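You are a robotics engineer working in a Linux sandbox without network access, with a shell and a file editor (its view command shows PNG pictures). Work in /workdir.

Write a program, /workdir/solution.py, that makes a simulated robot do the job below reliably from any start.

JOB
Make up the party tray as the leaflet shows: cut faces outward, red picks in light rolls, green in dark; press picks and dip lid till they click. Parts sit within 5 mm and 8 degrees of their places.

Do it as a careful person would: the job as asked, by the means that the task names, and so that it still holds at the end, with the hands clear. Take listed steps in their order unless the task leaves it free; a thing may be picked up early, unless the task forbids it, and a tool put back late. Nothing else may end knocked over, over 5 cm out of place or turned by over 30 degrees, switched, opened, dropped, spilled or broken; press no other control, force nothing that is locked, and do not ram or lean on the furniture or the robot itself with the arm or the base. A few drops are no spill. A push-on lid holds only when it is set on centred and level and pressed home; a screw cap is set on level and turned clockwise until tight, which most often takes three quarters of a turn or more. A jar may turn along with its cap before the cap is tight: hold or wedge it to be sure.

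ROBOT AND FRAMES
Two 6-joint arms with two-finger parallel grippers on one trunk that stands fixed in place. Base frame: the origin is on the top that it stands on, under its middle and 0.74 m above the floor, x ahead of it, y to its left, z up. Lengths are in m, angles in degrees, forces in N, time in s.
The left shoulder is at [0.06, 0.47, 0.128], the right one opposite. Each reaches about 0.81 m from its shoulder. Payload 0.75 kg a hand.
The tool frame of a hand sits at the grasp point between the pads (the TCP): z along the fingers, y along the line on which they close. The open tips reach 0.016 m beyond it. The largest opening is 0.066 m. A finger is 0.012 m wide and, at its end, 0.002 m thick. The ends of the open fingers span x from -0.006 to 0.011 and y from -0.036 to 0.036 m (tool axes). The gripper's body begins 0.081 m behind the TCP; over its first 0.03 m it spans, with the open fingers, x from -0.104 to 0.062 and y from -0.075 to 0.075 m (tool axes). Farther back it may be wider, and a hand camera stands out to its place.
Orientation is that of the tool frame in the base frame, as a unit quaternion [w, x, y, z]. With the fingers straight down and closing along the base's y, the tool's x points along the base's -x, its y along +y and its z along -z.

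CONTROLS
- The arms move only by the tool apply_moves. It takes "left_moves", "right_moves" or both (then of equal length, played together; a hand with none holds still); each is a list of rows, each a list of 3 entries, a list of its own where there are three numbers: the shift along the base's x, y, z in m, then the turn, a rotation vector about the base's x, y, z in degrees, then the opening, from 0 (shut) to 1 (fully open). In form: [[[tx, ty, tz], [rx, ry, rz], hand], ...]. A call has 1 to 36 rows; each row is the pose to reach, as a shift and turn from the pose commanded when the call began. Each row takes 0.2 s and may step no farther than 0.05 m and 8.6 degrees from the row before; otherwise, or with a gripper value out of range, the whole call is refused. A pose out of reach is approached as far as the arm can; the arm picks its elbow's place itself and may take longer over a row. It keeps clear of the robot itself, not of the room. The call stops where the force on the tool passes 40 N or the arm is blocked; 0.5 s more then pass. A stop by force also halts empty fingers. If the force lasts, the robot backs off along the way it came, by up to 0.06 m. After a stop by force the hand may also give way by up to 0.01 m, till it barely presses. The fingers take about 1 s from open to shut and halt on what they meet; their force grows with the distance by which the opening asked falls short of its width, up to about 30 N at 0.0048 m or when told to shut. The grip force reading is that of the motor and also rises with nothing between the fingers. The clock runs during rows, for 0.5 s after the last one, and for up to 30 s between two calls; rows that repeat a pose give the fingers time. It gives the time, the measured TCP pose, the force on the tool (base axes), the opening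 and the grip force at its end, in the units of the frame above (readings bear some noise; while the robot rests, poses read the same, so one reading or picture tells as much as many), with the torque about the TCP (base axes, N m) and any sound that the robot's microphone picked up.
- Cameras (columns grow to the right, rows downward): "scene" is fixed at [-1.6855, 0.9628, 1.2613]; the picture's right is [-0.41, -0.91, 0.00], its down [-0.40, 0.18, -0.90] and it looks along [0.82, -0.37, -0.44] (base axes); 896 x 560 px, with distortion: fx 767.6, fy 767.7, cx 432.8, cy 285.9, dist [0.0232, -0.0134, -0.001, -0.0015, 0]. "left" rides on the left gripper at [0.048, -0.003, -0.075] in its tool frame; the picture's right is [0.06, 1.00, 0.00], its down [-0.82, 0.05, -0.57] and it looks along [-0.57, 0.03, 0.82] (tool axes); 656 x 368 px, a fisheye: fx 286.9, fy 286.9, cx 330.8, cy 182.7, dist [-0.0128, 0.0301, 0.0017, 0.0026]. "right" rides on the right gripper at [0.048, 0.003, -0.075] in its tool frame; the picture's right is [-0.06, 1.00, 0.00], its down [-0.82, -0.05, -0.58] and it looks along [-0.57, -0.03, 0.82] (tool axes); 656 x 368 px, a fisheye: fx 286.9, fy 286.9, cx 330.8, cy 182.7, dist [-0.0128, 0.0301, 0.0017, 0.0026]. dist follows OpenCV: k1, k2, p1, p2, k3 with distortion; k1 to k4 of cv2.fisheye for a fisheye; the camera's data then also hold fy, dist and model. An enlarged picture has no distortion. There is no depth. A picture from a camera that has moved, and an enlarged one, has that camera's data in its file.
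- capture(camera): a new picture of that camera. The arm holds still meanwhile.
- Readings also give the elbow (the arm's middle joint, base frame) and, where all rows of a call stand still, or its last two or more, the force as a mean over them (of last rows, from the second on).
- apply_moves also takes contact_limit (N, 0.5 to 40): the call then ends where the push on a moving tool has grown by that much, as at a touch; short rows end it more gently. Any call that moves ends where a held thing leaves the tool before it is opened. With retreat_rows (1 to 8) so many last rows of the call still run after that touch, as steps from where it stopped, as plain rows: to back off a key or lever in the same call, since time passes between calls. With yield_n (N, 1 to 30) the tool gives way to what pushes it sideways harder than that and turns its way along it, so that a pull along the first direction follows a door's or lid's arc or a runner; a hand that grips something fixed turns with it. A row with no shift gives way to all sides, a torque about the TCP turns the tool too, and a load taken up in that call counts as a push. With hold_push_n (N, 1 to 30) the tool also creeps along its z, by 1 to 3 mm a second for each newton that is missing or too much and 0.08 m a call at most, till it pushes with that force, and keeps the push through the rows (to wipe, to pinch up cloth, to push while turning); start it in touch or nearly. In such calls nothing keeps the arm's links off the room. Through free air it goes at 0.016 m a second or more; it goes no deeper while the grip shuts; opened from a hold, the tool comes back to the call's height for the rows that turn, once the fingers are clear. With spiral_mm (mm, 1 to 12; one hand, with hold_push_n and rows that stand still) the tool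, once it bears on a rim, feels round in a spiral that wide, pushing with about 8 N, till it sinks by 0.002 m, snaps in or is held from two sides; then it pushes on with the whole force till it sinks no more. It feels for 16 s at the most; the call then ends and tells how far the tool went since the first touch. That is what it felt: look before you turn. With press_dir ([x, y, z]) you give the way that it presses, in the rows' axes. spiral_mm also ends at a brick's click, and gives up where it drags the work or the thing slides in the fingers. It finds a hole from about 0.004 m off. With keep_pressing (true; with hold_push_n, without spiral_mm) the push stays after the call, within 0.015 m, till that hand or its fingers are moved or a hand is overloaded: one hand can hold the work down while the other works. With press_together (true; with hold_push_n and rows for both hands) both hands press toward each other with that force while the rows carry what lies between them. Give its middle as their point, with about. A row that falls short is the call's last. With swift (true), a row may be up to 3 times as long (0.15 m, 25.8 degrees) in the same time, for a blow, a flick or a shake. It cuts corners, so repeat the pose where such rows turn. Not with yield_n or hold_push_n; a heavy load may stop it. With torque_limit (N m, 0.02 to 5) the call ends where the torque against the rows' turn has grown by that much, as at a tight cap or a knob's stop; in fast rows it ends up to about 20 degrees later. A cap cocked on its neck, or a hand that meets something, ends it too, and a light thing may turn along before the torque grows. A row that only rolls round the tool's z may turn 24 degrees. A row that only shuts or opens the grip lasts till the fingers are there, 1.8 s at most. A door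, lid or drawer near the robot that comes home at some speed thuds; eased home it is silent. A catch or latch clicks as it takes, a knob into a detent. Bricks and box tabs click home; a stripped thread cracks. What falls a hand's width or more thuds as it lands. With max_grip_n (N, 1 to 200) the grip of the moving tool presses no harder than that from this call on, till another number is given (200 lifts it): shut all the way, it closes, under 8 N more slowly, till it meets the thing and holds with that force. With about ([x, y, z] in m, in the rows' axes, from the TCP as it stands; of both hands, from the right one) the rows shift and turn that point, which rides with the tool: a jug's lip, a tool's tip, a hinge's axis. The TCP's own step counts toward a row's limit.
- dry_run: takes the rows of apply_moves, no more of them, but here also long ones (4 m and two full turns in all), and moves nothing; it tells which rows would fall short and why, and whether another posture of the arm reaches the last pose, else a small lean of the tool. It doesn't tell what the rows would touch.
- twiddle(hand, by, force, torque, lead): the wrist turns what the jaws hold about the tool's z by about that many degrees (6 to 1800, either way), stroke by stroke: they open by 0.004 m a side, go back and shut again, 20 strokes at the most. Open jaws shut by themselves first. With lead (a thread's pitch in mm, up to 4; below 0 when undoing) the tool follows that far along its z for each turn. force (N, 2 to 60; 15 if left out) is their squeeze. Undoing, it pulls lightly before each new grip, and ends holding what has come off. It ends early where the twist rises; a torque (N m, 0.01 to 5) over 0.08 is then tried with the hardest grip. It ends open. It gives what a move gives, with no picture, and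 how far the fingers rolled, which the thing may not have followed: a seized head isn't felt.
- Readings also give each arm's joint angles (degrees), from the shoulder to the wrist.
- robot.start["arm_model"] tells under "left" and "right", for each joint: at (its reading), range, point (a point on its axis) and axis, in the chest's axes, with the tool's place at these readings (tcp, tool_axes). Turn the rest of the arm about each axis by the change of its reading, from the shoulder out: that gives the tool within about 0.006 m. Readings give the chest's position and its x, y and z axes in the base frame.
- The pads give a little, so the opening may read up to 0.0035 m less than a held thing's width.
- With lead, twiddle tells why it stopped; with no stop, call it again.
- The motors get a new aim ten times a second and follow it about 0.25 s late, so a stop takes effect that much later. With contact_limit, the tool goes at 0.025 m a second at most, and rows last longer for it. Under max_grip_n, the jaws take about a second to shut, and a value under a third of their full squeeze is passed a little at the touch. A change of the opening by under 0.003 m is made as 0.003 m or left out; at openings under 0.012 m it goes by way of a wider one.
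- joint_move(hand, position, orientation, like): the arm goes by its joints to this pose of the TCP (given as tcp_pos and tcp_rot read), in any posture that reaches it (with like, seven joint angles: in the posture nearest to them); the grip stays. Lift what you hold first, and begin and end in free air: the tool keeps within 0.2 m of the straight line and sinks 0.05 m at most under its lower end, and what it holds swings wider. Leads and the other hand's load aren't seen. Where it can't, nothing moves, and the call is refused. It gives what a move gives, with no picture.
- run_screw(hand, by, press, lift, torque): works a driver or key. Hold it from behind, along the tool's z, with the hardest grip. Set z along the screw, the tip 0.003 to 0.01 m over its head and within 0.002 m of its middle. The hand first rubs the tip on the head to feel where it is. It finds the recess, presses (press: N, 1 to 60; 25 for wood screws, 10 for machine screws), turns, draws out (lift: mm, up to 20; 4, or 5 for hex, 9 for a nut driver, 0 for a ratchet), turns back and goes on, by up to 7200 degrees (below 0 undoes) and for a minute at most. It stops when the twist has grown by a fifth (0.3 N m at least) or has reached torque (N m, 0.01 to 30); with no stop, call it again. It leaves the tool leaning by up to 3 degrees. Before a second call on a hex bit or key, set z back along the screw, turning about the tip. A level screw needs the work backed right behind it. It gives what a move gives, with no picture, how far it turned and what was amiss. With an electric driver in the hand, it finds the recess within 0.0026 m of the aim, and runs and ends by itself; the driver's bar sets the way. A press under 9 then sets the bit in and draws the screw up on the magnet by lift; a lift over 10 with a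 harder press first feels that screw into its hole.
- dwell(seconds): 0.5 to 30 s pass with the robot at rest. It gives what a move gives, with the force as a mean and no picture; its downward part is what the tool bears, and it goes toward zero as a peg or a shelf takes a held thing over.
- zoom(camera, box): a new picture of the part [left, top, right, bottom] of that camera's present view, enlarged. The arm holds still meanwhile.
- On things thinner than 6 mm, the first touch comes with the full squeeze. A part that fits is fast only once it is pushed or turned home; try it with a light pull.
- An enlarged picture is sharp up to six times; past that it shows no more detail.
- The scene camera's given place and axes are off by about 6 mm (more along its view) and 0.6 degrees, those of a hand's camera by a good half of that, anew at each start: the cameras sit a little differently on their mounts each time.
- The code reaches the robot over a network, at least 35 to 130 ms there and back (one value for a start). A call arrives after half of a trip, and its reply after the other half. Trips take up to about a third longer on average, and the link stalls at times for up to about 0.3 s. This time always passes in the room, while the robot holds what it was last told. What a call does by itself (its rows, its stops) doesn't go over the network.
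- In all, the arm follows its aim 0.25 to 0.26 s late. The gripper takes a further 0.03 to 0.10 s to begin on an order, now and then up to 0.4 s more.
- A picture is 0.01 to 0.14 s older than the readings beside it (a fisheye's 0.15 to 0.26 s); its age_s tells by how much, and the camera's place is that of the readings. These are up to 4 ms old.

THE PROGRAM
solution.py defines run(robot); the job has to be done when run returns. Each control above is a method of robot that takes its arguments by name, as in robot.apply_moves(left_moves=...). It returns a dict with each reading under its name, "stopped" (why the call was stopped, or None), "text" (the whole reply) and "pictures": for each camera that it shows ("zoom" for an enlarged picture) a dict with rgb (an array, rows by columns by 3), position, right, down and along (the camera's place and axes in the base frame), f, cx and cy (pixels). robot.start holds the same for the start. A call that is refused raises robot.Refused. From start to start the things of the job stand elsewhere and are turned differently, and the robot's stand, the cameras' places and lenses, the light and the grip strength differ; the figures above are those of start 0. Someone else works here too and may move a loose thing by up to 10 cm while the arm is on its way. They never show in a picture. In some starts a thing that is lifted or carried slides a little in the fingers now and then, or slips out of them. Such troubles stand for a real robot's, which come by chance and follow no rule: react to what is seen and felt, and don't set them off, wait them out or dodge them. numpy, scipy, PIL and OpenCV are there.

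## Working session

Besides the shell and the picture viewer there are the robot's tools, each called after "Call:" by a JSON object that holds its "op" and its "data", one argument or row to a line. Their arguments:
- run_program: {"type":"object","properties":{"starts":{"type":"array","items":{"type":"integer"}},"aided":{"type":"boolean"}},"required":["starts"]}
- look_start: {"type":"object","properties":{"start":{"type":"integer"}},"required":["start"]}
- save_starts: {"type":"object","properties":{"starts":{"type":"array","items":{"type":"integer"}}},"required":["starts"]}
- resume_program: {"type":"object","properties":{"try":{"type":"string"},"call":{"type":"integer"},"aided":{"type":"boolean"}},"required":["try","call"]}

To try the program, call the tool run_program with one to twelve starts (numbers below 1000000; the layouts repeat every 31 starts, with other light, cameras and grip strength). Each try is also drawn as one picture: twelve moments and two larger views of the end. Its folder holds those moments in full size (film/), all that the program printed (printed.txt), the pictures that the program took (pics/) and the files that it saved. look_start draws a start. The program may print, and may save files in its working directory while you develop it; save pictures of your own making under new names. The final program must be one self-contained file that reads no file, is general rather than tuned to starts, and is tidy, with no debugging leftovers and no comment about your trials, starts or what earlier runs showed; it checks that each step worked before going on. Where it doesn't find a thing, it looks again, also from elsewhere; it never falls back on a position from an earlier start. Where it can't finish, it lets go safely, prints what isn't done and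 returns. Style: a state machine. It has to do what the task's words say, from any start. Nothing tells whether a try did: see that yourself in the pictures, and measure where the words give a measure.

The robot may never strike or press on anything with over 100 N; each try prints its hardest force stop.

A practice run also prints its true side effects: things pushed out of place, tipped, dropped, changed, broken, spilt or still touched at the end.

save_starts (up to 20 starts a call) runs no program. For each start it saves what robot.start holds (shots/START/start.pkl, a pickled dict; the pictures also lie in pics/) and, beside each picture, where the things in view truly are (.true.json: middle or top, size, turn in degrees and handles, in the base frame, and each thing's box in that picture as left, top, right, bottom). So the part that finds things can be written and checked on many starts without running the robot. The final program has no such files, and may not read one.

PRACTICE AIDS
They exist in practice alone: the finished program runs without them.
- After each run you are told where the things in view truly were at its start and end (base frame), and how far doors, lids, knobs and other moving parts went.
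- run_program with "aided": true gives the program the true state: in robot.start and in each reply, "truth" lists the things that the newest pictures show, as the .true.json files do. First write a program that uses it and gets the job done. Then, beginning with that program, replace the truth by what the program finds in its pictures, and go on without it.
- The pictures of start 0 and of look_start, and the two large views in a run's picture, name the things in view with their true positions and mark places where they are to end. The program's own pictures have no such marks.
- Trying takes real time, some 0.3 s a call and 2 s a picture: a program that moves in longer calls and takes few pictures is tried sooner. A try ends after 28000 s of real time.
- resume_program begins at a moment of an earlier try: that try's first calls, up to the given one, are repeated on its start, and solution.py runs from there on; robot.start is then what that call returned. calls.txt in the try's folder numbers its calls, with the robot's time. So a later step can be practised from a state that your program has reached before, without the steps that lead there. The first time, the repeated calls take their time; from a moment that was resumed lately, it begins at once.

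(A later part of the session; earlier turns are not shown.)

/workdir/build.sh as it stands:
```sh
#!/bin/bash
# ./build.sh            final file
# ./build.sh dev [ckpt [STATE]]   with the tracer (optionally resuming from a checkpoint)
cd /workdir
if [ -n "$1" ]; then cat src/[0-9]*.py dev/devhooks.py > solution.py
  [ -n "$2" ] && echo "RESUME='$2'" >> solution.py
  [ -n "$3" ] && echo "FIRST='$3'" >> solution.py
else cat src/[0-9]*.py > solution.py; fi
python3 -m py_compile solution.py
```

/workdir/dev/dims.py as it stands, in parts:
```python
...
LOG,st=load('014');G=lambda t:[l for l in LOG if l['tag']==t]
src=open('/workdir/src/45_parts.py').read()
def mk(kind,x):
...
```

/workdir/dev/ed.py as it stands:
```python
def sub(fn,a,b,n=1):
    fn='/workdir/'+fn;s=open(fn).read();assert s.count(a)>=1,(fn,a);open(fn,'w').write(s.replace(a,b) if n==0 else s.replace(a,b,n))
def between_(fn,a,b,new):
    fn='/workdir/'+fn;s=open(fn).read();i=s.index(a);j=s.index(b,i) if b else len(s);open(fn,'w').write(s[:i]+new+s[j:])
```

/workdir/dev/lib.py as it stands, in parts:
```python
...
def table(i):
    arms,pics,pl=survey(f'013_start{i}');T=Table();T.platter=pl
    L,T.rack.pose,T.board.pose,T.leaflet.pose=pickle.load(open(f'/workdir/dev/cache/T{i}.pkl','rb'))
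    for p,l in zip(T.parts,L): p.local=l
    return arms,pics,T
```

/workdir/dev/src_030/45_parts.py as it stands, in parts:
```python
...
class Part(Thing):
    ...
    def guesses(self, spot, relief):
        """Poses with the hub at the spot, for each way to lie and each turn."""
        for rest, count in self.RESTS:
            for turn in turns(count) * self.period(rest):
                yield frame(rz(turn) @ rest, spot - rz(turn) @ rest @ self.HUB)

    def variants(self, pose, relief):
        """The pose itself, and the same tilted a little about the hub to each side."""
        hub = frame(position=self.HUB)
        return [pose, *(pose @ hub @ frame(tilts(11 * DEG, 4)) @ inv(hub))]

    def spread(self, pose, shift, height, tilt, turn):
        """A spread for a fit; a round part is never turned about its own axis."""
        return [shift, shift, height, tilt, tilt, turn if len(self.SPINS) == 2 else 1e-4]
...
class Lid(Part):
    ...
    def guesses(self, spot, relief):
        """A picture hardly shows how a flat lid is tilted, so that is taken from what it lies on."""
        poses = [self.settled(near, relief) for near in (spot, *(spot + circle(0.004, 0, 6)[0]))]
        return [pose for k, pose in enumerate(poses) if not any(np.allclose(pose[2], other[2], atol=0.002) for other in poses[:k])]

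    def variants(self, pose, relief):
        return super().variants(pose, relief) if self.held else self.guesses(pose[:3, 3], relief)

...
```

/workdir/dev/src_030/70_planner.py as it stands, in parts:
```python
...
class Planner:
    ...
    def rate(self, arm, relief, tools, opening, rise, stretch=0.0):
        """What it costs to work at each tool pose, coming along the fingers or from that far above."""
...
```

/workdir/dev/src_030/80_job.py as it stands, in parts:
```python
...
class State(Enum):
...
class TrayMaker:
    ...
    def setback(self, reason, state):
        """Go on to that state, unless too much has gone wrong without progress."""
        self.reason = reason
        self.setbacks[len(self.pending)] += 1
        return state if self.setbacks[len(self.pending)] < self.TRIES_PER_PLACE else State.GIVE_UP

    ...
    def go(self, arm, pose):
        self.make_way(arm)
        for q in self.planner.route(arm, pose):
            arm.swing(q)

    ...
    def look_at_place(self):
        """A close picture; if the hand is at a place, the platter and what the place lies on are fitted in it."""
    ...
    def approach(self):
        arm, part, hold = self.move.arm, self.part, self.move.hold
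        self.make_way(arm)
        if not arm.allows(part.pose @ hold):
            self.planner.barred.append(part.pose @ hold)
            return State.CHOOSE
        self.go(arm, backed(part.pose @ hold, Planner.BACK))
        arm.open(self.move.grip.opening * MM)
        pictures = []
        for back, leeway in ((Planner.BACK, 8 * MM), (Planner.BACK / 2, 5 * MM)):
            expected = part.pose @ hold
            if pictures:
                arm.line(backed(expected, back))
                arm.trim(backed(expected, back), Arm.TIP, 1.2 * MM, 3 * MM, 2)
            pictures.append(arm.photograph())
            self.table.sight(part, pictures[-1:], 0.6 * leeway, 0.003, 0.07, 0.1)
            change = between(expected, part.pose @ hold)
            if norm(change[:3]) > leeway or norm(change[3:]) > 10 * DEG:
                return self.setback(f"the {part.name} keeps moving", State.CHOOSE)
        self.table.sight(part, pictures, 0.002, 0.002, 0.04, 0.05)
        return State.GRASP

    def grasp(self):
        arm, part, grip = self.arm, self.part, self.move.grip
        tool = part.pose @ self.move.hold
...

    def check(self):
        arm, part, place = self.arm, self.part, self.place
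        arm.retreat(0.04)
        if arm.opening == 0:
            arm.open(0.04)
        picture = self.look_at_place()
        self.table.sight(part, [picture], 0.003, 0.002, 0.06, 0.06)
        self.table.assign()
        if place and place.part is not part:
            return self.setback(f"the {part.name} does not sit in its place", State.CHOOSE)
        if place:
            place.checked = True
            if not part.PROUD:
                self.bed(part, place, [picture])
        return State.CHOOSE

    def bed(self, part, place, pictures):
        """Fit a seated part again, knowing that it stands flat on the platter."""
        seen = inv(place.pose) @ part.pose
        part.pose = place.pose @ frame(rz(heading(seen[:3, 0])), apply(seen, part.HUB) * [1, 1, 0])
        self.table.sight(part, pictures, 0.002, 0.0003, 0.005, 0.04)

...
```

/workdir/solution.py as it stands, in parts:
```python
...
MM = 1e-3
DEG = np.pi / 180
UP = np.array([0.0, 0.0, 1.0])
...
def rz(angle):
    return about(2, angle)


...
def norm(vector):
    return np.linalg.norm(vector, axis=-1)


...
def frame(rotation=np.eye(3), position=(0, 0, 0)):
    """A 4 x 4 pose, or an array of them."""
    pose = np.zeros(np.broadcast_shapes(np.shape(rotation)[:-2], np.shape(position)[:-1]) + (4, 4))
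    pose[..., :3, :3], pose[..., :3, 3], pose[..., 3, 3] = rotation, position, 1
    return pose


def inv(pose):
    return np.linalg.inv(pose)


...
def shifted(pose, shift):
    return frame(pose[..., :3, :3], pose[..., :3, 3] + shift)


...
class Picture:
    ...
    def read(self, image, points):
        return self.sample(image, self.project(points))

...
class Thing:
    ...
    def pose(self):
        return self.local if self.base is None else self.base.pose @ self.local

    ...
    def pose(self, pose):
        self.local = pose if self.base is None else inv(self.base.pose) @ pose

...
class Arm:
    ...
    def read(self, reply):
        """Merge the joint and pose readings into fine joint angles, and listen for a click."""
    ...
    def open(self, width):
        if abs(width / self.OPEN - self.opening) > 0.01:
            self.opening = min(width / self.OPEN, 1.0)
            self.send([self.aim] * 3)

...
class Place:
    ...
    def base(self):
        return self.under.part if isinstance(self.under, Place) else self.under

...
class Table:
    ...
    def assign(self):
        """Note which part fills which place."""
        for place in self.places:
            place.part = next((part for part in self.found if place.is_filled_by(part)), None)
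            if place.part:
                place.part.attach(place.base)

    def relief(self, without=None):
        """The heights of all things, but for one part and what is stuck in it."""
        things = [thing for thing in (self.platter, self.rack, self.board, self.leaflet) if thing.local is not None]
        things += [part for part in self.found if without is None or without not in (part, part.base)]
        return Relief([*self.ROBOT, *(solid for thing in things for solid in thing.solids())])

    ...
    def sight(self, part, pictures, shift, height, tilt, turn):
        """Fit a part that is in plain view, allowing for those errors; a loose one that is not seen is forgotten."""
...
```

```bash
cd /workdir && cat src/30_picture.py src/40_things.py
```

```text
# ---------------------------------------------------------------- pictures

def ramp(image, low, high):
    return np.clip((image - low) / (high - low), 0, 1)


def camera_pose(data):
    axes = np.array([data["right"], data["down"], data["along"]], float).T
    return frame(rot(rotvec(axes)), data["position"])


def finger_points(points, width, side):
    """Points of a finger, given in mm from its pad, in the tool frame."""
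    return (np.array(points, float) * MM + [0, width / 2, 0]) * [1, side, 1]


class Picture:
    """An undistorted picture from a hand camera, with the hand's state when it was taken."""

    FINGER = (((-1.5, 0, 16.5), (9.2, 0, 16.5), (9.2, 0.5, 15), (-22, 5.7, -45), (19, 17.5, -28), (19, 3, -28)),
              ((19, 3, -28), (19, 70, -28), (-22, 5.7, -45), (25, 3, -50), (25, 70, -50), (-28, 7, -60)))

    def __init__(self, arm, rgb, f, centre):
        self.arm, self.q, self.width = arm, arm.q, arm.width
        self.rgb, self.f, self.centre = np.ascontiguousarray(rgb), f, np.array(centre)
        self.register()

    def register(self):
        """Place the picture by the arm's present calibration."""
        self.tool = self.arm.pose_at(self.q)
        self.camera = self.tool @ self.arm.mount
        self.eye = self.camera[:3, 3]

    def depth(self, points):
        return (points - self.eye) @ self.camera[:3, 2]

    def project(self, points):
        seen = (np.asarray(points) - self.eye) @ self.camera[:3, :3]
        return np.clip(seen[..., :2] / np.maximum(seen[..., 2:], 1e-3) * self.f + self.centre, -9000, 9000)

    def scale(self, point):
        """Pixels to a metre at that point."""
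        return self.f / max(self.depth(point), 0.02)

    def read(self, image, points):
        return self.sample(image, self.project(points))

    @staticmethod
    def sample(image, pixels):
        grid = np.asarray(pixels, np.float32)
        flat = grid.reshape(-1, grid.shape[-2], 2)
        values = cv2.remap(image, flat[..., 0], flat[..., 1], cv2.INTER_LINEAR, borderValue=0)
        return values.reshape(grid.shape[:-1] + image.shape[2:])

    def outline(self, points):
        """Mask of the convex hull of the points."""
        mask = np.zeros(self.rgb.shape[:2], np.uint8)
        hull = cv2.convexHull(self.project(points).astype(np.float32))
        return cv2.fillConvexPoly(mask, np.round(hull * 8).astype(np.int32), 1, shift=3)

    @cached_property
    def colour(self):
        """Red, green and blue, lightly smoothed and with the camera's colour cast taken out."""
        return cv2.GaussianBlur(self.rgb.astype(np.float32), (0, 0), 0.7) * self.arm.balance

    @cached_property
    def grey(self):
        return self.colour.mean(2)

    @cached_property
    def blue(self):
        return self.colour[..., 2].copy()

    @cached_property
    def green(self):
        return self.colour[..., 1] - self.colour[..., 0]

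    @cached_property
    def warm(self):
        """Bright where bread or filling is seen, dark on the grey and white things."""
        chroma = np.max([self.tint(0, 2), self.tint(1, 2), self.tint(0, 1)], 0)
        return 120 * ramp(chroma, 0.09, 0.26) + 50 * ramp(chroma, 0.3, 0.55)

    @cached_property
    def vivid(self):
        return np.dstack([self.colour, self.warm])

    @cached_property
    def clear(self):
        """Mask of what the fingers leave in view."""
        hidden = sum(self.outline(apply(self.tool, finger_points(part, self.width, side)))
                     for part in self.FINGER for side in (-1, 1))
        hidden[[0, -1]] = hidden[:, [0, -1]] = 1
        grow = 2 * int(self.f / 90) + 1
        return (cv2.dilate(hidden, np.ones((grow, grow), np.uint8)) == 0).astype(np.uint8)

    def tint(self, more, less):
        """By how much one colour channel outweighs another, as a logarithm."""
        return np.log((self.colour[..., more] + 8) / (self.colour[..., less] + 8))

    def normals(self, points, along, outward):
        """Pixels of points on edges, and the edges' normals in the picture."""
        pixels = self.project(points)
        tangent = self.project(points + 1e-4 * along) - pixels
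        normals = unit(tangent[:, ::-1] * [1, -1])
        facing = ((self.project(points + 1e-4 * outward) - pixels) * normals).sum(1)
        return pixels, normals * np.where(facing < 0, -1, 1)[:, None]

    def contour(self, pieces, count):
        """Points, pixels and normals along the outer contour of convex pieces."""
        rings = [piece[cv2.convexHull(self.project(piece).astype(np.float32), returnPoints=False)[:, 0]] for piece in pieces]
        corners = [self.project(ring) for ring in rings]
        sides = [np.roll(ring, -1, 0) - ring for ring in corners]
        outwards = [unit(side[:, ::-1] * [1, -1]) for side in sides]
        pitch = max(norm(side).sum() for side in sides) / count + 1e-6
        rows = []
        for k, ring in enumerate(rings):
            length = np.r_[0, np.cumsum(norm(sides[k]))]
            at = np.interp(np.arange(pitch / 2, length[-1], pitch), length, np.arange(len(length)))
            index = at.astype(int)
            points = ring[index] + (np.roll(ring, -1, 0) - ring)[index] * (at - index)[:, None]
            pixels = self.project(points)
            outer = np.ones(len(at), bool)
            for other in set(range(len(rings))) - {k}:
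                outer &= ((pixels[:, None] - corners[other]) * outwards[other]).sum(2).max(1) > 0
            rows.append(np.c_[points, pixels, outwards[k][index]][outer])
        return np.hsplit(np.vstack(rows), [3, 5])

    def edges(self, image, points, pixels, normals, reach, sign, faint, mask):
        """Seek the steepest step of the image along each normal.

        Each row of the result holds point, pixel found, normal and weight (0 where there is no step).
        A step is faint below that share of the brightness. Points that the mask hides are left out.
        """
        keep = self.sample(mask, pixels) > 0 if len(pixels) else []
        if not np.any(keep):
            return np.zeros((0, 8))
        points, pixels, normals = points[keep], pixels[keep], normals[keep]
        pitch = max(0.5, reach / 30)
        steps = np.arange(-reach - 2 * pitch, reach + 2.01 * pitch, pitch)
        lines = pixels[:, None] + steps[:, None] * normals[:, None]
        profile = self.sample(image, lines)
        slope = (profile[:, 2:] - profile[:, :-2]) / np.sqrt(2 * pitch)
        slope = norm(slope) if slope.ndim == 3 else slope * sign if sign else np.abs(slope)
        slope = slope * self.sample(mask, lines[:, 1:-1]) / (self.sample(self.grey, lines).mean(1, keepdims=True) + 8)
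        best = (slope * (1 - 0.3 * (steps[1:-1] / reach) ** 2))[:, 1:-1].argmax(1) + 1
        before, peak, after = (slope[np.arange(len(best)), best + k] for k in (-1, 0, 1))
        offset = steps[best + 1] + pitch * np.clip((before - after) / 2 / np.minimum(before - 2 * peak + after, -1e-9), -1, 1)
        found = pixels + offset[:, None] * normals
        cross = self.sample(image, found[:, None] + 1.5 * np.stack([normals, -normals, *(normals[:, ::-1] * [[[1, -1]], [[-1, 1]]])], 1))
        across, along = (norm((cross[:, k] - cross[:, k + 1]).reshape(len(found), -1)) for k in (0, 2))
        weight = np.where((peak > faint) & (along < 0.7 * across), np.minimum(1, peak / faint / 3), 0)
        return np.c_[points, found, normals, weight]


class Fit:
    """A pose moved until a shape's edges lie on the edges found in the pictures.

    match(pose, picture, reach) gives the edges. Spread says how far the hub may be from the guess
    (along the base's axes) and how far the shape may be turned (about its own axes). Share is the
    part of the visible edges that ended up on the shape.
    """

    def __init__(self, match, guess, pictures, reaches, spread, grain=0.6, hub=(0, 0, 0)):
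        hub = frame(position=hub)
        pose = guess = guess @ hub
        whiten = np.diag(1 / np.array(spread, float))
        whiten[3:, 3:] = whiten[3:, 3:] @ guess[:3, :3].T
        prior = whiten.T @ whiten
        self.count = self.share = 0
        for reach in reaches if pictures else ():
            found = [(picture, match(pose @ inv(hub), picture, reach * picture.f / 380)) for picture in pictures]
            found = [(picture, apply(inv(pose), rows[:, :3]), rows[:, 3:5], rows[:, 5:7], rows[:, 7])
                     for picture, rows in found]
            weight = np.concatenate([item[4] for item in found])
            tolerance = max(grain, reach / 6)
            for _ in range(4):
                misfit, slopes = self.linearised(pose, found)
                trust = weight / (1 + (misfit / tolerance) ** 2) / (3 * tolerance) ** 2
                gradient = slopes.T @ (trust * misfit) + prior @ between(guess, pose)
                pose = nudged(pose, -np.linalg.solve(slopes.T @ (slopes * trust[:, None]) + prior, gradient))
            self.count = int(np.sum((weight > 0) & (np.abs(misfit) < 2 * grain)))
            self.share = self.count / max(len(weight), 25)
        self.pose = pose @ inv(hub)

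    @staticmethod
    def linearised(pose, found):
        misfits, slopes = [], []
        for picture, points, pixels, normals, _ in found:
            points = apply(pose, points)
            flat = (picture.project(points) - picture.centre) / picture.f
            zoom = picture.f / np.maximum(picture.depth(points), 1e-3)
            pull = np.c_[normals, -(normals * flat).sum(1)] @ picture.camera[:3, :3].T * zoom[:, None]
            misfits.append(((flat * picture.f + picture.centre - pixels) * normals).sum(1))
            slopes.append(np.c_[pull, np.cross(points - pose[:3, 3], pull)])
        return np.concatenate(misfits), np.vstack(slopes)


# ------------------------------------------------------------------ things

class Thing:
    """Something made of convex pieces; its pose follows the base that it is attached to."""

    PIECES = ()
    HUB = np.zeros(3)

    def __init__(self, name):
        self.name = name
        self.base = self.local = None

    @property
    def pose(self):
        return self.local if self.base is None else self.base.pose @ self.local

    @pose.setter
    def pose(self, pose):
        self.local = pose if self.base is None else inv(self.base.pose) @ pose

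    def attach(self, base):
        pose, self.base = self.pose, base
        self.pose = pose

    @property
    def centre(self):
        return apply(self.pose, self.HUB)

    def solids(self):
        return [apply(self.pose, piece) for piece in self.PIECES]

    def fit(self, guess, masks, reaches, spread, grain=0.6, **options):
        """Fit the shape to the pictures, given with a mask of where each may show it."""
        return Fit(lambda pose, picture, reach: self.match(pose, picture, reach, masks[picture], **options),
                   guess, list(masks), reaches, spread, grain, self.HUB)

    @staticmethod
    def line(pose, picture, points, outward, normal=UP):
        """Points, pixels and normals of an edge that lies in the plane with that normal."""
        points, along, outward = apply(pose, points), np.cross(normal, outward) @ pose[:3, :3].T, outward @ pose[:3, :3].T
        return points, *picture.normals(points, along, outward)


class Fixture(Thing):
    """A large, flat thing that is lighter (SHADE 1) or darker (-1) than what lies round its rim."""

    RIM, NORMAL, SHADE = None, UP, 1

    def sweep(self, masks, places):
        """Of the places (x, y, yaw), the pose whose rim shows the best step in brightness."""
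        poses = frame(rz(places[:, 2]), places * [1, 1, 0])
        inside, outside = (apply(poses, self.RIM[0] + self.RIM[1] * side * 0.009) for side in (-1, 1))
        score = 0
        for picture, mask in masks.items():
            image = np.dstack([np.log(picture.blue + 8), mask])
            within, without = picture.read(image, inside), picture.read(image, outside)
            step = np.clip(self.SHADE * (within - without)[..., 0], -0.15, 0.15)
            score = score + (step * (within[..., 1] * without[..., 1] > 0.99)).sum(1)
        return poses[np.argmax(score)]

    def match(self, pose, picture, reach, mask):
        return picture.edges(picture.blue, *self.line(pose, picture, *self.RIM, self.NORMAL), reach, 0, 0.02, mask)

    def locate(self, masks, places):
        """Find the thing at one of the places."""
        fit = self.fit(self.sweep(masks, places), masks, (12, 8, 6, 4, 3), [0.02, 0.02, 1e-4, 1e-4, 1e-4, 0.1], 1.0)
        if fit.share > 0.35:
            self.pose = fit.pose
        elif self.local is None:
            raise Trouble(f"the {self.name} is not seen")


class Board(Fixture):
    RIM = rectangle(0.16, 0.14, [0, 0, 0.01])
    PIECES = (block((-160, 160), (-140, 140), (0, 10)),)


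class RackBoard(Board):
    """The cutting board that carries the rack for the picks."""

    RACK = rectangle(0.015, 0.125, [0.1155, 0, 0.032])
    RIM = np.vstack([Board.RIM[0], RACK[0]]), np.vstack([Board.RIM[1], -RACK[1]])
    HOLES = lattice([0.1165], np.arange(-2.5, 3) * 0.042, [0.01])
    PIECES = (*Board.PIECES, block((100.5, 130.5), (-125, 125), (10, 32)))


class Leaflet(Fixture):
    """The leaflet leans back from its lower edge, which is its y axis."""

    RIM = rectangle(0.15, 0.21, [0.075, 0, 0.135], ry(-60 * DEG))
    NORMAL = ry(-60 * DEG)[:, 2]
    PIECES = (np.vstack([block((-1, 195), (-210, 210), (0, 6)), block((149, 155), (-210, 210), (266,))]),)


def pocket_walls():
    """Points and outward directions along both shoulders of the platter's ring and pocket walls."""
    walls = [(points, outward * side) for side, (points, outward) in ((-1, circle(0.0215, 0.0095)), (1, circle(0.0258, 0.0103)))]
    along = np.linspace(-0.021, 0.021, 7)[:, None]
    for pocket, quarter in product(turns(6), range(4)):
        out, side = rz(pocket + quarter * np.pi / 2).T[:2]
        for facing, span in zip((-1, 1), (0.0283, 0.0318) if quarter % 2 else (0.027, 0.0306)):
            walls.append((rz(pocket) @ [0.088, 0, 0.0074] + span * out + along * side, np.tile(facing * out, (7, 1))))
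    return tuple(np.vstack(part) for part in zip(*walls))


class Platter(Fixture):
    """The platter; its x axis points to the far pocket, and pocket k lies at k * 60 degrees."""

    RADIUS, FLOOR, POCKET = 0.146, 0.0035, 0.088
    RIM, SHADE = circle(RADIUS, 0.0145, 96), -1
    CREST, EDGE, WALLS = circle(0.1408, 0.016, 96), circle(0.128, FLOOR, 96), pocket_walls()
    PIECES = (turned((146, 0), (146, 3.5)), turned((26, 0), (26, 10)),
              *(np.array([rz(turn + side * 7.5 * DEG) @ [r, 0, z] for side in (-1, 1) for r, z in
                          ((0.128, 0.003), (0.141, 0.016), (0.147, 0.016), (0.147, 0))]) for turn in turns(24)),
              *(apply(frame(rz(pocket)) @ frame(rz(quarter), [0.088, 0, 0]), block((27, 32), (-31, 31), (0, 9.5)))
                for pocket in turns(6) for quarter in turns(4)))

    @property
    def level(self):
        return frame(rz(heading(self.pose[:3, 0])), self.pose[:3, 3])

    def match(self, pose, picture, reach, mask, detail=4):
        """Edges found for the outer rim, its crest, the edge of the floor and the pocket walls."""
        edges = ((self.RIM, 1, 0.1, -9, 0.9), (self.CREST, 0, 0.04, -9, 9),
                 (self.EDGE, 0, 0.04, -9, 0.8), (self.WALLS, -1, 0.04, 0.2, 9))
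        eye, rows = apply(inv(pose), picture.eye), []
        for (points, outward), sign, faint, least, most in edges[:detail]:
            facing = ((eye - points) * outward).sum(1) / (eye - points)[:, 2]
            shown = (facing > least) & (facing < most)
            rows.append(picture.edges(picture.grey, *self.line(pose, picture, points[shown], outward[shown]), reach, sign, faint, mask))
        return np.vstack(rows)

    def find(self, masks, near, spread):
        """Fit the platter from a rough guess: first its rim, then its turn, then all its edges."""
        around = np.arange(-0.15, 0.15, 0.006)
        start = self.sweep(masks, lattice(near[0, 3] + around, near[1, 3] + around, [heading(near[:3, 0])]))
        start = self.fit(start, masks, (25, 15, 8, 4, 3), spread, detail=1).pose
        fits = [self.fit(start @ frame(rz(turn)), masks, (6, 4), spread) for turn in np.arange(-28, 30, 4) * DEG]
        fits = [self.fit(fit.pose, masks, (6, 5, 4, 3, 2, 1.5), spread, 0.4) for fit in sorted(fits, key=lambda fit: -fit.count)[:3]]
        return max(fits, key=lambda fit: fit.count)
```

```bash
cd /workdir && cat dev/c1.py; cat dev/devhooks.py | head -120; grep -n -i "lid" runs/030_start41/out.txt | head -60
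```

```text
import sys,io
exec(open('/workdir/dev/lib.py').read())
def ck(run,n):
    g=sorted(glob.glob(f'/workdir/runs/{run}*'))[0]
    class U(pickle.Unpickler):
        def persistent_load(s,p): return None if p=='robot' else globals()[p[6:]]
    return U(open(f'{g}/ckpt_{n}.pkl','rb')).load()[1]
def pics_of(job,LOG,a,b):
    arms={x.side:x for x in job.arms};qs={x:(x.q,x.width) for x in job.arms}
    r=[pic(l,arms[l['side']]) for l in LOG if a<l['call']<=b]
    for x in qs: x.q,x.width=qs[x]
    return r

import pickle,os,traceback
LOG=[]
_f=None
def P(*a):
    global _f
    _f=_f or open('out.txt','w')
    print(*[np.round(x,4).tolist() if isinstance(x,(np.ndarray,float)) else x for x in a],file=_f,flush=True)
def keep(tag,pic,**kw):
    a=pic.arm
    LOG.append(dict(tag=tag,side=a.side,call=Spy.n,pic=dict(rgb=cv2.imencode('.png' if tag=='survey' else '.jpg',pic.rgb,[cv2.IMWRITE_JPEG_QUALITY,97])[1].tobytes(),f=pic.f,cx=pic.centre[0],cy=pic.centre[1]),camera=pic.camera,q=pic.q,width=pic.width,mount=a.mount,offset=a.offset,balance=a.balance,truth=Spy.truth,**kw))
    return LOG[-1]
def save(robot=None):
    pickle.dump((LOG,{k:v for k,v in robot.start.items()} if robot else None),open('log.pkl','wb'));pickle.dump(SENT,open('sent.pkl','wb'))
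def mmdeg(e): return np.r_[e[:3]/MM,e[3:]/DEG].round(1)
class Spy:
    n=0;texts=None;clock=0;truth=None
    def __init__(s,r): s.r=r;s.start=r.start;s.Refused=r.Refused;Spy.texts=open('texts.txt','w')
    def __getattr__(s,k):
        f=getattr(s.r,k)
        def g(**kw):
            Spy.n+=1
            r=f(**kw);Spy.clock=r.get('clock',Spy.clock);Spy.truth=r.get('truth',Spy.truth)
            print('##',Spy.n,k,{a:(b if 'moves' not in a else (len(b),np.round(b[-1][0],4).tolist(),round(b[-1][2],2))) for a,b in kw.items()},file=Spy.texts)
            if k=='dry_run' and 'short' in r['text']: P('      >> dry',r['text'][:110])
            if k=='apply_moves':
                side='left' if 'left_moves' in kw else 'right'
                print('\n'.join(l for l in r['text'].split('\n') if not l.startswith(('chest','head','left' if side=='right' else 'right')) and 'elbow' not in l and 'angles' not in l and '_rot' not in l and 'allow' not in l),file=Spy.texts,flush=True)
                for l in r['text'].split('\n'):
                    if 'allow a turn' not in l and not l.startswith(('chest','head','left_','right_','clock','stops so far')) and l.strip(): P('      >>',Spy.n,l[:200])
            return r
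        return g
class _Pk(pickle.Pickler):
    def persistent_id(s,o):
        if isinstance(o,Spy): return 'robot'
        if isinstance(o,type) and globals().get(o.__name__) is o and o.__module__ in(Spy.__module__,Move.__module__): return 'class:'+o.__name__
def ckpt(state):
    with open(f'ckpt_{Spy.n}.pkl','wb') as f: _Pk(f).dump((Spy.n,state))
def restore(robot,path):
    class U(pickle.Unpickler):
        def persistent_load(s,p): return robot if p=='robot' else globals()[p[6:]]
    Spy.n,state=U(open(path,'rb')).load()
    return state
def wrap_(cls,name):
    def deco(g):
        f=getattr(cls,name);setattr(cls,name,lambda s,*a,**k:g(f,s,*a,**k))
    return deco
CUR=[''];CPU={}
def _state(name):
    @wrap_(TrayMaker,name)
    def _(f,s):
        CUR[0]=name
        if name in('choose','survey','recover') and not s.pictures: ckpt(s)
        if name!='choose': P(f'{name.upper()} #{Spy.n} t{Spy.clock:.0f}')
        t0=time.process_time()
        try: r=f(s)
        finally: CPU[name]=round(CPU.get(name,0)+time.process_time()-t0,1)
        if name=='choose' and r is State.APPROACH:
            m=s.move;P(f'===== #{Spy.n}',m.part.name,m.arm.side,'at',m.part.centre.round(3),'tilt',round(tilt_of(m.part.pose)/DEG),'grip',m.part.GRIPS.index(m.grip),'lean',round(180-(np.arctan2(m.hold[2,0],m.hold[2,2])/DEG)%360),'cost',round(float(m.cost),1),'place',s.table.places.index(m.place) if m.place else m.rest[:3,3].round(3))
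        if name in('survey','inspect'):
            P('   platter',mmdeg(between(np.eye(4),s.table.platter.pose)),'missing',[p.name for p in s.table.parts if p.local is None])
            for k,p in enumerate(s.table.places):
                if p.part: P('   place',k,p.name,_off(p,p.part),p.clicked)
        if name=='check' and s.place and s.place.base: P('   seated',_off(s.place,s.part),s.place.part is s.part,s.place.clicked)
        if name=='grasp': P('   width',s.arm.width)
        return r
def _off(place,part):
    seen=inv(place.pose)@part.pose
    return np.r_[(apply(seen,part.HUB)-part.HUB)/MM,tilt_of(seen)/DEG,((heading(seen[:3,0])/DEG+90)%180-90)*isinstance(part,Roll)].round(1)
for _n in 'calibrate survey choose approach grasp carry line_up set_down press check inspect recover'.split(): _state(_n)
@wrap_(TrayMaker,'setback')
def _(f,s,reason,state):
    P('!!!!! SETBACK',f'#{Spy.n}',reason);return f(s,reason,state)
@wrap_(Arm,'photograph')
def _(f,s,box=Arm.NEAR):
    p=f(s,box);p.entry=keep('survey' if box is Arm.WIDE else CUR[0],p,marks=[],marks2=[],things=[]);return p
FITS=[]
@wrap_(Thing,'fit')
def _(f,s,guess,masks,*a,**k):
    r=f(s,guess,masks,*a,**k);r.masks=masks;FITS.append(r);del FITS[:-80];return r
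def _note(thing,before,p,args,held=False):
    same=[x for x in FITS if thing.local is not None and np.allclose(x.pose,thing.pose,atol=1e-7)];fit=same[-1] if same else max(FITS,key=lambda x:x.share)
    hub=frame(position=thing.HUB)
    P('   fit',thing.name,f'{fit.share:.2f}/{fit.count}',mmdeg(between(before@hub,fit.pose@hub)),'' if same else 'FAILED')
    rows=thing.match(fit.pose,p,2*p.f/380,fit.masks[p]);px=p.project(rows[:,:3]);ok=(rows[:,7]>0)&(np.abs(((px-rows[:,3:5])*rows[:,5:7]).sum(1))<1.8)
    p.entry['marks2']+=px[ok].tolist();p.entry['marks']+=px[~ok].tolist()
    p.entry['things'].append(dict(name=thing.name,before=before,after=fit.pose,args=args,held=held,mask=cv2.imencode('.png',fit.masks[p])[1].tobytes()))
@wrap_(Table,'sight')
def _(f,s,part,pics,*a):
    before=part.pose;held=part.held;FITS.clear()
    try: f(s,part,pics,*a)
    finally: _note(part,before,pics[-1],a,held)
@wrap_(Table,'sight_platter')
def _(f,s,p):
    before=s.platter.pose;FITS.clear()
    try: f(s,p)
    finally: _note(s.platter,before,p,())
@wrap_(Table,'confirm')
def _(f,s,parts,pics):
    b={p:p.pose for p in parts if p.local is not None};f(s,parts,pics)
    for p in b:
        if p.local is None: P('   lost',p.name,apply(b[p],p.HUB).round(3))
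@wrap_(Arm,'trim')
def _(f,s,*a):
    n=Spy.n;e=f(s,*a);P('   trim',Spy.n-n,mmdeg(e));return e
@wrap_(Arm,'land')
def _(f,s,g):
    n=Spy.n;r=f(s,g);P('   land',Spy.n-n,mmdeg(between(g,s.pose)),s.force,s.clicked);return r
@wrap_(Arm,'press')
def _(f,s,g):
    n=Spy.n;b=s.pose;f(s,g);P('   press',Spy.n-n,mmdeg(between(b,s.pose)),s.clicked)
SENT=[]
@wrap_(Arm,'send')
def _(f,s,aims,**k):
    q0=s.q;start=s.aim
    try: f(s,aims,**k)
    finally: SENT.append(dict(n=Spy.n,side=s.side,aims=np.array(aims),start=start,q0=q0,q=s.q,force=s.force,k=k,state=CUR[0],width=s.width))
RESUME=None
def run(robot):
    robot=Spy(robot);t0=time.time()
27:===== #59 dip lid right at [0.629, -0.381, 0.007] tilt 0 grip 0 lean 0 cost 0.7 place 1
29:   fit dip lid 0.97/86 [3.1, -0.0, 0.8, 0.0, 0.4, 0.0] 
31:   fit dip lid 0.97/88 [0.0, 0.3, 0.8, 0.0, 0.1, 0.0] 
32:   fit dip lid 0.95/171 [0.0, -0.2, 0.1, 0.1, -0.0, -0.0] 
38:   fit dip lid 0.92/72 [-0.8, 0.0, -1.9, -0.3, 0.1, -0.0] 
42:   fit dip lid 0.93/71 [0.0, -0.1, -0.2, -0.4, -0.1, -0.0] 
45:   fit dip lid 0.92/70 [0.0, 0.0, -0.1, -0.2, -0.0, 0.0] 
50:   fit dip lid 1.00/76 [-0.3, -1.9, -0.4, -7.9, -3.1, -111.6] 
51:!!!!! SETBACK #91 the dip lid does not sit in its place
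53:===== #91 dip lid left at [0.367, -0.003, 0.043] tilt 8 grip 0 lean -5 cost 1.4 place 1
55:   fit dip lid 0.98/84 [-1.0, -2.5, 0.3, 7.2, -4.0, -0.0] 
57:   fit dip lid 0.91/87 [0.6, 0.8, 0.9, -6.7, 2.5, -0.0] 
58:   fit dip lid 0.82/153 [-0.4, -0.4, -0.1, 0.9, -0.4, 0.0] 
64:   fit dip lid 0.81/64 [-0.0, -0.7, 0.6, -0.3, 0.1, -0.0] 
68:   fit dip lid 0.85/66 [-0.1, 0.3, 0.0, -0.5, -0.5, 0.0] 
73:   fit dip lid 0.93/89 [0.3, 0.2, -1.0, 7.9, 2.9, 108.0] 
74:!!!!! SETBACK #118 the dip lid does not sit in its place
76:===== #118 dip lid right at [0.368, -0.006, 0.045] tilt 7 grip 1 lean 5 cost 1.2 place 1
78:   fit dip lid 1.00/80 [1.0, 1.1, 0.7, 0.0, 0.5, 0.0] 
80:   fit dip lid 1.00/70 [-0.3, 0.3, -1.3, 5.3, 6.9, -0.1] 
81:   fit dip lid 1.00/140 [0.0, -0.1, 0.0, 0.0, -0.2, -0.0] 
87:   fit dip lid 0.80/59 [0.2, 0.1, -2.0, 0.1, -0.1, 0.0] 
91:   fit dip lid 0.75/54 [-0.6, -0.4, 0.3, -0.0, -0.0, -0.0] 
96:   fit dip lid 0.96/82 [0.3, -0.4, 2.0, 0.8, -0.7, -161.4] 
100:   fit dip lid 0.96/85 [0.3, 0.2, -0.3, 0.3, 0.4, -0.0] 
107:   fit dip lid 0.98/87 [-0.4, -0.2, 0.2, 0.7, 0.2, -0.1] 
250:   place 1 dip lid [0.3, -0.2, 0.2, 0.7, -0.0] True
438:   place 1 dip lid [0.3, -0.2, 0.2, 0.7, -0.0] True
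```

```bash
cd /workdir && grep -n -B22 -A30 "dark roll does not sit" runs/030_start45/out.txt | cut -c1-220
```

```text
171-   seated [1.3, 0.5, 0.2, 0.1, 0.0] True False
172-===== #251 dark roll left at [0.277, 0.149, 0.037] tilt 1 grip 0 lean 0 cost 0.0 place 6
173-APPROACH #251 t556
174-   fit dark roll 0.94/94 [0.1, -0.8, 1.1, -3.2, -1.9, 0.3] 
175-   trim 1 [0.6, 0.0, -0.5, 0.0, -0.2, 0.2]
176-   fit dark roll 0.82/82 [-0.5, 1.1, 0.0, 3.4, 1.1, -0.1] 
177-   fit dark roll 0.87/174 [-0.0, 0.0, 0.2, 0.2, 0.3, 0.0] 
178-GRASP #260 t575
179-   trim 0 [-0.5, -0.4, 0.6, -0.1, -0.0, -0.1]
180-   width 0.0427
181-CARRY #264 t584
182-   fit platter 0.94/64 [-1.0, 0.2, -0.7, -0.0, 0.0, 0.1] 
183-   fit dark roll 0.77/63 [-0.1, 0.2, -0.8, -0.7, -0.1, -0.1] 
184-LINE_UP #268 t593
185-   trim 0 [-0.8, -0.4, -0.5, -0.2, 0.1, 0.3]
186-   fit platter 0.90/56 [-0.3, -0.3, -0.4, 0.0, 0.0, 0.0] 
187-   fit dark roll 0.74/60 [-0.2, 0.0, 0.2, 0.4, -0.1, -0.0] 
188-SET_DOWN #271 t597
189-   land 1 [0.3, -0.2, 0.1, -0.2, -0.1, 0.2] [1.4, -3.0, 8.3] False
190-CHECK #273 t601
191-   fit platter 0.83/79 [0.0, 0.4, 0.3, -0.0, -0.0, 0.2] 
192-   fit dark roll 0.86/86 [1.4, 0.7, 0.6, 4.5, -7.2, 0.1] 
193:!!!!! SETBACK #275 the dark roll does not sit in its place
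194-   seated [-1.8, 0.5, 0.8, 8.5, 0.2] False False
195-===== #275 dark roll right at [0.189, 0.06, 0.026] tilt 1 grip 0 lean 0 cost 0.0 place 7
196-APPROACH #275 t603
197-   fit dark roll 0.90/90 [1.1, 0.8, 1.3, 0.9, 0.0, -0.2] 
198-   trim 1 [0.4, 0.6, 2.2, 0.5, -0.2, 0.1]
199-   fit dark roll 0.83/83 [0.3, 0.1, -0.3, 0.6, -0.1, -0.0] 
200-   fit dark roll 0.87/174 [-0.1, -0.0, 0.1, -0.2, -0.1, 0.0] 
201-GRASP #286 t628
202-   trim 1 [0.1, -0.5, -1.6, 0.2, 0.0, -0.0]
203-   width 0.0437
204-CARRY #291 t638
205-   fit platter 0.91/60 [1.4, -0.2, 0.7, 0.0, -0.0, -0.1] 
206-   fit dark roll 0.84/69 [-1.1, 0.3, 1.3, 0.3, -0.1, 0.5] 
207-LINE_UP #295 t648
208-   trim 0 [-0.1, 0.0, -0.2, -0.2, -0.1, 0.0]
209-   fit platter 0.97/66 [-0.3, -0.3, -0.1, -0.0, 0.0, -0.2] 
210-   fit dark roll 0.78/64 [0.0, -0.1, -0.3, 0.0, 0.1, 0.0] 
211-SET_DOWN #298 t652
212-   land 2 [0.9, 1.2, 0.7, 0.5, -0.1, 0.0] [0.8, 0.6, 5.2] False
213-CHECK #301 t656
214-   fit platter 0.93/86 [0.2, 0.2, 0.0, 0.0, 0.0, -0.1] 
215-   fit dark roll 0.75/75 [0.1, -0.3, 0.4, -0.2, 0.4, 0.1] 
216-   fit dark roll 0.82/82 [0.6, -0.4, 0.7, -0.0, -0.0, -0.2] 
217-   seated [1.1, 1.4, 0.7, 0.0, -0.0] True False
218-===== #303 dark roll left at [0.345, 0.017, 0.033] tilt 9 grip 0 lean -5 cost 0.0 place 6
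219-APPROACH #303 t658
220-   fit dark roll 0.83/83 [-1.7, -1.2, 0.3, -2.8, 3.9, 0.4] 
221-   trim 0 [0.7, 0.4, -0.7, 0.3, 0.3, 0.0]
222-   fit dark roll 0.82/82 [-0.1, -0.1, -0.6, -1.3, 1.8, -0.0] 
223-   fit dark roll 0.79/158 [0.2, 0.2, -0.0, -0.2, 1.1, -0.0] 
```

```bash
cd /workdir && cat dev/ed.py && cat src/10_geometry.py | sed -n 1,170p && grep -n -B12 -A8 "SETBACK #162" runs/030_start45/out.txt | cut -c1-260
```

```text
def sub(fn,a,b,n=1):
    fn='/workdir/'+fn;s=open(fn).read();assert s.count(a)>=1,(fn,a);open(fn,'w').write(s.replace(a,b) if n==0 else s.replace(a,b,n))
def between_(fn,a,b,new):
    fn='/workdir/'+fn;s=open(fn).read();i=s.index(a);j=s.index(b,i) if b else len(s);open(fn,'w').write(s[:i]+new+s[j:])
"""Make up the party tray: dip, lid, light rolls, dark rolls, red picks, green picks.

The hand cameras survey the table and calibrate the arms against the platter. Every part is then
found by fitting its shape to the edges in the pictures, looked at again before it is gripped,
lined up over its place by sight and checked once it has been let go. Lengths are in metres and
angles in radians unless a factor MM or DEG says otherwise.
"""

import re
import time
from collections import Counter, namedtuple
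from contextlib import contextmanager, suppress
from enum import Enum, auto
from functools import cached_property
from itertools import product

import cv2
import numpy as np
from scipy.optimize import least_squares
from scipy.spatial import ConvexHull
from scipy.spatial.transform import Rotation

MM = 1e-3
DEG = np.pi / 180
UP = np.array([0.0, 0.0, 1.0])


class Trouble(Exception):
    """A step did not work out; the text says what was seen or felt."""


class Stopped(Trouble):
    """The robot ended a move early."""


# ---------------------------------------------------------------- geometry

def about(axis, angle):
    """Rotation matrices about the x, y or z axis, for an angle or an array of angles."""
    matrix = np.zeros(np.shape(angle) + (3, 3))
    a, b = (axis + 1) % 3, (axis + 2) % 3
    matrix[..., axis, axis] = 1
    matrix[..., a, a] = matrix[..., b, b] = np.cos(angle)
    matrix[..., b, a] = np.sin(angle)
    matrix[..., a, b] = -np.sin(angle)
    return matrix


def rx(angle):
    return about(0, angle)


def ry(angle):
    return about(1, angle)


def rz(angle):
    return about(2, angle)


def rot(vector):
    return cv2.Rodrigues(np.array(vector, float))[0]


def rotvec(matrix):
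    return Rotation.from_matrix(matrix).as_rotvec()


def norm(vector):
    return np.linalg.norm(vector, axis=-1)


def unit(vector):
    return np.asarray(vector, float) / (norm(vector)[..., None] + 1e-12)


def frame(rotation=np.eye(3), position=(0, 0, 0)):
    """A 4 x 4 pose, or an array of them."""
    pose = np.zeros(np.broadcast_shapes(np.shape(rotation)[:-2], np.shape(position)[:-1]) + (4, 4))
    pose[..., :3, :3], pose[..., :3, 3], pose[..., 3, 3] = rotation, position, 1
    return pose


def inv(pose):
    return np.linalg.inv(pose)


def apply(pose, points):
    """Points taken from the pose's frame into its parent's; each pose of an array takes them all."""
    origin = pose[..., :3, 3] if np.ndim(points) == 1 else pose[..., None, :3, 3]
    return np.asarray(points, float) @ np.swapaxes(pose[..., :3, :3], -1, -2) + origin


def shifted(pose, shift):
    return frame(pose[..., :3, :3], pose[..., :3, 3] + shift)


def backed(pose, distance):
    """A tool pose drawn back along the fingers."""
    return shifted(pose, -distance * pose[..., :3, 2])


def nudged(pose, step):
    """The pose shifted by step[:3] and turned about its own origin by step[3:]."""
    return frame(rot(step[3:6]) @ pose[:3, :3], pose[:3, 3] + step[:3])


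def between(a, b):
    """The step that nudges pose a into pose b."""
    return np.r_[b[:3, 3] - a[:3, 3], rotvec(b[:3, :3] @ a[:3, :3].T)]


def heading(vector):
    return np.arctan2(vector[..., 1], vector[..., 0])


def tilt_of(pose):
    return np.arccos(np.clip(pose[..., 2, 2], -1, 1))


def downward(yaw, lean=0.0):
    """Fingers down, camera facing along yaw, fingertips swung that way by lean."""
    return rz(yaw) @ ry(np.pi - lean)


def turns(count):
    return np.arange(count) * 2 * np.pi / count


def tilts(angles, count):
    """Rotations that tilt by each of the angles toward that many sides."""
    sides = rz(turns(count))[:, None]
    return (sides @ rx(np.atleast_1d(angles)) @ np.swapaxes(sides, -1, -2)).reshape(-1, 3, 3)


def lattice(*axes):
    """All combinations of the values given for each coordinate."""
    return np.stack(np.meshgrid(*axes, indexing="ij"), -1).reshape(-1, len(axes)).astype(float)


def circle(radius, height=0.0, count=48):
    """Points on a level circle, and the outward direction at each."""
    outward = rz(turns(count))[:, :, 0]
    return outward * radius + UP * height, outward


def rectangle(half_x, half_y, middle, rotation=np.eye(3)):
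    """Points on the sides of a rectangle, and the outward direction at each."""
    ends, sides = (np.linspace(-0.9, 0.9, int(half / 0.01) + 1) for half in (half_y, half_x))
    points = np.vstack([lattice([-1, 1], ends, [0]), lattice(sides, [-1, 1], [0])])
    return (points * [half_x, half_y, 0]) @ rotation.T + middle, np.trunc(points) @ rotation.T


def block(*spans):
    """Corners of a box from its spans in mm."""
    return lattice(*spans) * MM


def turned(*profile):
    """Corners of a round, convex piece from (radius, height) pairs in mm."""
    return np.vstack([circle(radius * MM, height * MM, 32)[0] for radius, height in profile])


def extruded(profile, half_length):
    """Corners of a piece from one half of its section, (x, z) in mm, drawn out along y."""
    return np.array([(sx * x, sy * half_length, z) for x, z in profile for sx in (-1, 1) for sy in (-1, 1)]) * MM


102-   fit platter 0.92/127 [0.2, 0.2, -0.2, 0.0, 0.0, -0.2] 
103-   fit light roll 0.85/85 [-0.3, -0.1, 0.4, 0.6, 0.8, 0.1] 
104-   fit light roll 0.82/82 [0.2, -0.2, 0.2, 0.0, 0.1, 0.1] 
105-   seated [-1.5, 0.3, 0.2, 0.1, 0.2] True False
106-===== #154 light roll left at [0.219, 0.422, 0.033] tilt 21 grip 0 lean 25 cost 2.9 place [0.13, -0.02, 0.0]
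107-APPROACH #154 t347
108-   fit light roll 0.97/87 [-0.4, -0.7, 1.0, -0.3, -0.7, -1.2] 
109-   trim 1 [-0.1, 1.1, -0.5, 0.1, 0.1, 0.2]
110-   fit light roll 0.98/88 [-0.3, 0.5, -0.3, 0.1, 0.2, 0.1] 
111-   fit light roll 0.92/165 [0.2, -0.3, -0.1, 0.0, -0.0, -0.1] 
112-GRASP #161 t360
113-      >> 162 left hand out of reach, approached as far as the arm can: row 6 (row 6: the arm would meet the robot's body; short by 0.004 m and 0.0 degrees)
114:!!!!! SETBACK #162 the left arm stopped: out of reach
115-RECOVER #162 t362
116-SURVEY #162 t362
117-   platter [386.1, -60.6, -0.1, 0.0, -0.1, -0.4] missing []
118-   place 0 dip cup [0.3, -0.4, -0.0, 0.0, -0.0] False
119-   place 1 dip lid [-0.3, -0.1, 0.1, 0.4, 0.0] True
120-   place 2 light roll [-1.4, 1.2, 0.7, 1.1, -0.4] False
121-   place 4 light roll [-1.9, 0.7, 0.3, 2.2, -0.9] False
122-===== #197 light roll left at [0.219, 0.422, 0.032] tilt 21 grip 0 lean -25 cost 3.1 place [0.15, -0.1, 0.0]
```

```bash
cd /workdir && sed -n 122,150p runs/030_start45/out.txt | cut -c1-200; grep -n -A6 "^## 15[5-9] \|^## 16[0-2] " runs/030_start45/texts.txt | cut -c1-260 | head -70
```

```text
===== #197 light roll left at [0.219, 0.422, 0.032] tilt 21 grip 0 lean -25 cost 3.1 place [0.15, -0.1, 0.0]
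APPROACH #197 t442
      >> dry left hand would fall short: row 25 (row 25: the arm would meet the robot's body; short by 0.012 m and 0.0 degr
===== #199 light roll left at [0.219, 0.422, 0.032] tilt 21 grip 0 lean 15 cost 3.4 place [0.13, -0.02, 0.0]
APPROACH #199 t457
      >> dry left hand would fall short: row 25 (row 25: the arm would meet the robot's body; short by 0.014 m and 0.0 degr
===== #200 light roll left at [0.219, 0.422, 0.032] tilt 21 grip 0 lean -35 cost 3.4 place [0.15, -0.1, 0.0]
APPROACH #200 t457
      >> dry left hand would fall short: row 25 (row 25: the arm would meet the robot's body; short by 0.007 m and 0.0 degr
===== #201 light roll left at [0.219, 0.422, 0.032] tilt 21 grip 0 lean 35 cost 3.4 place [0.21, -0.16, 0.0]
APPROACH #201 t457
   fit light roll 0.93/93 [-1.0, -0.1, 0.5, 1.0, -0.7, -0.9] 
   trim 0 [-0.2, 0.4, 0.5, -0.2, 0.0, -0.0]
   fit light roll 0.96/86 [-0.2, -0.3, 0.8, -0.9, 0.2, -0.0] 
   fit light roll 0.86/164 [0.1, 0.3, -0.7, 0.7, -0.1, -0.0] 
GRASP #207 t470
   trim 1 [0.3, 0.4, 0.5, 0.2, 0.4, -0.3]
   width 0.0442
CARRY #212 t480
   fit light roll 1.00/69 [0.1, -0.9, -1.7, -0.9, -0.1, -0.0] 
LINE_UP #217 t493
   trim 0 [-0.5, -0.2, -1.2, -0.0, -0.1, -0.0]
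   fit light roll 1.00/69 [0.0, 0.0, 0.1, 0.1, -0.0, 0.1] 
SET_DOWN #220 t497
   land 2 [0.7, -0.6, 2.5, -0.4, 0.0, 0.1] [-0.2, -2.2, 5.9] False
CHECK #223 t503
   fit light roll 0.95/95 [0.3, -0.3, -0.9, -0.5, -0.3, -0.2] 
===== #225 light roll right at [0.211, -0.161, 0.03] tilt 1 grip 0 lean 0 cost 0.0 place 3
APPROACH #225 t504
846:## 155 dry_run {'left_moves': (25, [-0.2117, 0.4058, -0.0783], 0.89)}
847:## 156 apply_moves {'left_moves': (22, [-0.2091, 0.4022, -0.0214], 0.89)}
848-clock: 354.5
849-left_tcp_pos: [0.224, 0.4135, 0.1019]
850-left_force: [3.1, -1.0, 1.0]
851-left_wrist_torque: [0.06, 0.13, -0.01]
852-left_gripper_width: 0.059
853-left_finger_force: 0.0
854:## 157 apply_moves {'left_moves': (3, [0.0, 0.0, 0.0], 1.0)}
855-clock: 355.8
856-left_tcp_pos: [0.2239, 0.413, 0.1019]
857-left_force: [2.2, -1.0, -0.5]
858-left_mean force: [2.09, -1.11, 0.09]
859-left_wrist_torque: [0.02, -0.11, -0.01]
860-left_gripper_width: 0.0659
--
862:## 158 zoom {'camera': 'left', 'box': [150, 0, 510, 200]}
863:## 159 apply_moves {'left_moves': (5, [-0.002, 0.0018, -0.0261], 1.0)}
864-clock: 357.9
865-left_tcp_pos: [0.2215, 0.417, 0.0788]
866-left_force: [0.2, 1.2, 3.3]
867-left_wrist_torque: [0.01, 0.15, 0.05]
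868-left_gripper_width: 0.0659
869-left_finger_force: 0.1
870:## 160 apply_moves {'left_moves': (5, [-0.0007, -0.002, 0.0009], 1.0)}
871-clock: 359.5
872-left_tcp_pos: [0.2202, 0.415, 0.0782]
873-left_force: [2.3, 0.2, 1.2]
874-left_wrist_torque: [0.1, 0.06, -0.03]
875-left_gripper_width: 0.0659
876-left_finger_force: 0.0
877:## 161 zoom {'camera': 'left', 'box': [150, 0, 510, 200]}
878:## 162 apply_moves {'left_moves': (7, [0.0004, 0.0036, -0.027], 1.0)}
879-clock: 361.7
880-left_tcp_pos: [0.2208, 0.4166, 0.0561]
881-left_force: [0.1, -0.8, 2.6]
882-left_wrist_torque: [-0.03, 0.16, 0.02]
883-left_gripper_width: 0.0659
884-left_finger_force: 0.0
```

```bash
cd /workdir && cat > /tmp/e.py <<'EOF'
exec(open('/workdir/dev/ed.py').read())
sub('src/45_parts.py','''    def variants(self, pose, relief):
        return super().variants(pose, relief) if self.held else self.guesses(pose[:3, 3], relief)
''','''    def variants(self, pose, relief):
        if self.held:
            return super().variants(pose, relief)
        if self.base and norm((pose - self.base.pose)[:2, 3]) < 3 * MM:
            return [frame(self.base.pose[:3, :3], pose[:3, 3])]
        return self.guesses(pose[:3, 3], relief)
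''')
between_('src/80_job.py','''        picture = self.look_at_place()
        self.table.sight(part, [picture], 0.003''','''    def bed(''','''        pictures = []
        while not pictures or place and place.part is not part:
            if len(pictures) == 2:
                return self.setback(f"the {part.name} does not sit in its place", State.CHOOSE)
            if pictures:
                self.go(arm, self.planner.side_view(arm, part))
            pictures.append(self.look_at_place())
            self.table.sight(part, pictures, 0.003, 0.002, 0.06, 0.06)
            self.table.assign()
        if place:
            place.checked = True
            if not part.PROUD:
                self.bed(part, place, pictures[-1:])
        return State.CHOOSE

''')
sub('src/80_job.py','''    def check(self):
''','''    def check(self):
        """Look at the part that has been let go; as one view shows a tilt poorly, a doubt takes a second."""
''')
sub('src/70_planner.py','''    @staticmethod
    def raised(''','''    def side_view(self, arm, part):
        """The hand's pose swung round a part, so that its camera sees the part from another side."""
        centre, swings = frame(position=part.centre), np.arange(-90, 91, 15) * DEG
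        tools = centre @ frame(rz(swings)) @ inv(centre) @ shifted(arm.pose, UP * 0.01)
        return tools[np.argmin(self.rate(arm, self.table.relief(), tools, arm.width, 0) - 3 * np.abs(swings))]

    @staticmethod
    def raised(''')
EOF
python3 /tmp/e.py && ./build.sh dev && python3 -c "import ast;ast.parse(open('solution.py').read())" && tail -20 dev/devhooks.py
```

```text
def _(f,s,aims,**k):
    q0=s.q;start=s.aim
    try: f(s,aims,**k)
    finally: SENT.append(dict(n=Spy.n,side=s.side,aims=np.array(aims),start=start,q0=q0,q=s.q,force=s.force,k=k,state=CUR[0],width=s.width))
RESUME=None
def run(robot):
    robot=Spy(robot);t0=time.time()
    try:
        if RESUME:
            def gap(path):
                j=restore(robot,path);return sum(np.abs(a.links.angles(robot.start[a.side+'_joint angles'])-a.q).sum() for a in j.arms)
            job=restore(robot,min(('/workdir/'+p for p in RESUME.split(',')),key=gap));job.calibrate=lambda:State.CHOOSE
            job.planner.__dict__.setdefault('barred',[])
            for a in job.arms: a.read(robot.start)
            del job.calibrate;_c=TrayMaker.calibrate;TrayMaker.calibrate=lambda s:State[os.environ.get('ST',FIRST)]
        else: job=TrayMaker(robot)
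        job.run()
    except Exception: P(traceback.format_exc());raise
    finally: P('END',Spy.n,Spy.clock,round(time.time()-t0),__import__('resource').getrusage(0).ru_maxrss//1024,'MB',CPU);save(robot)
FIRST='CHOOSE'
```

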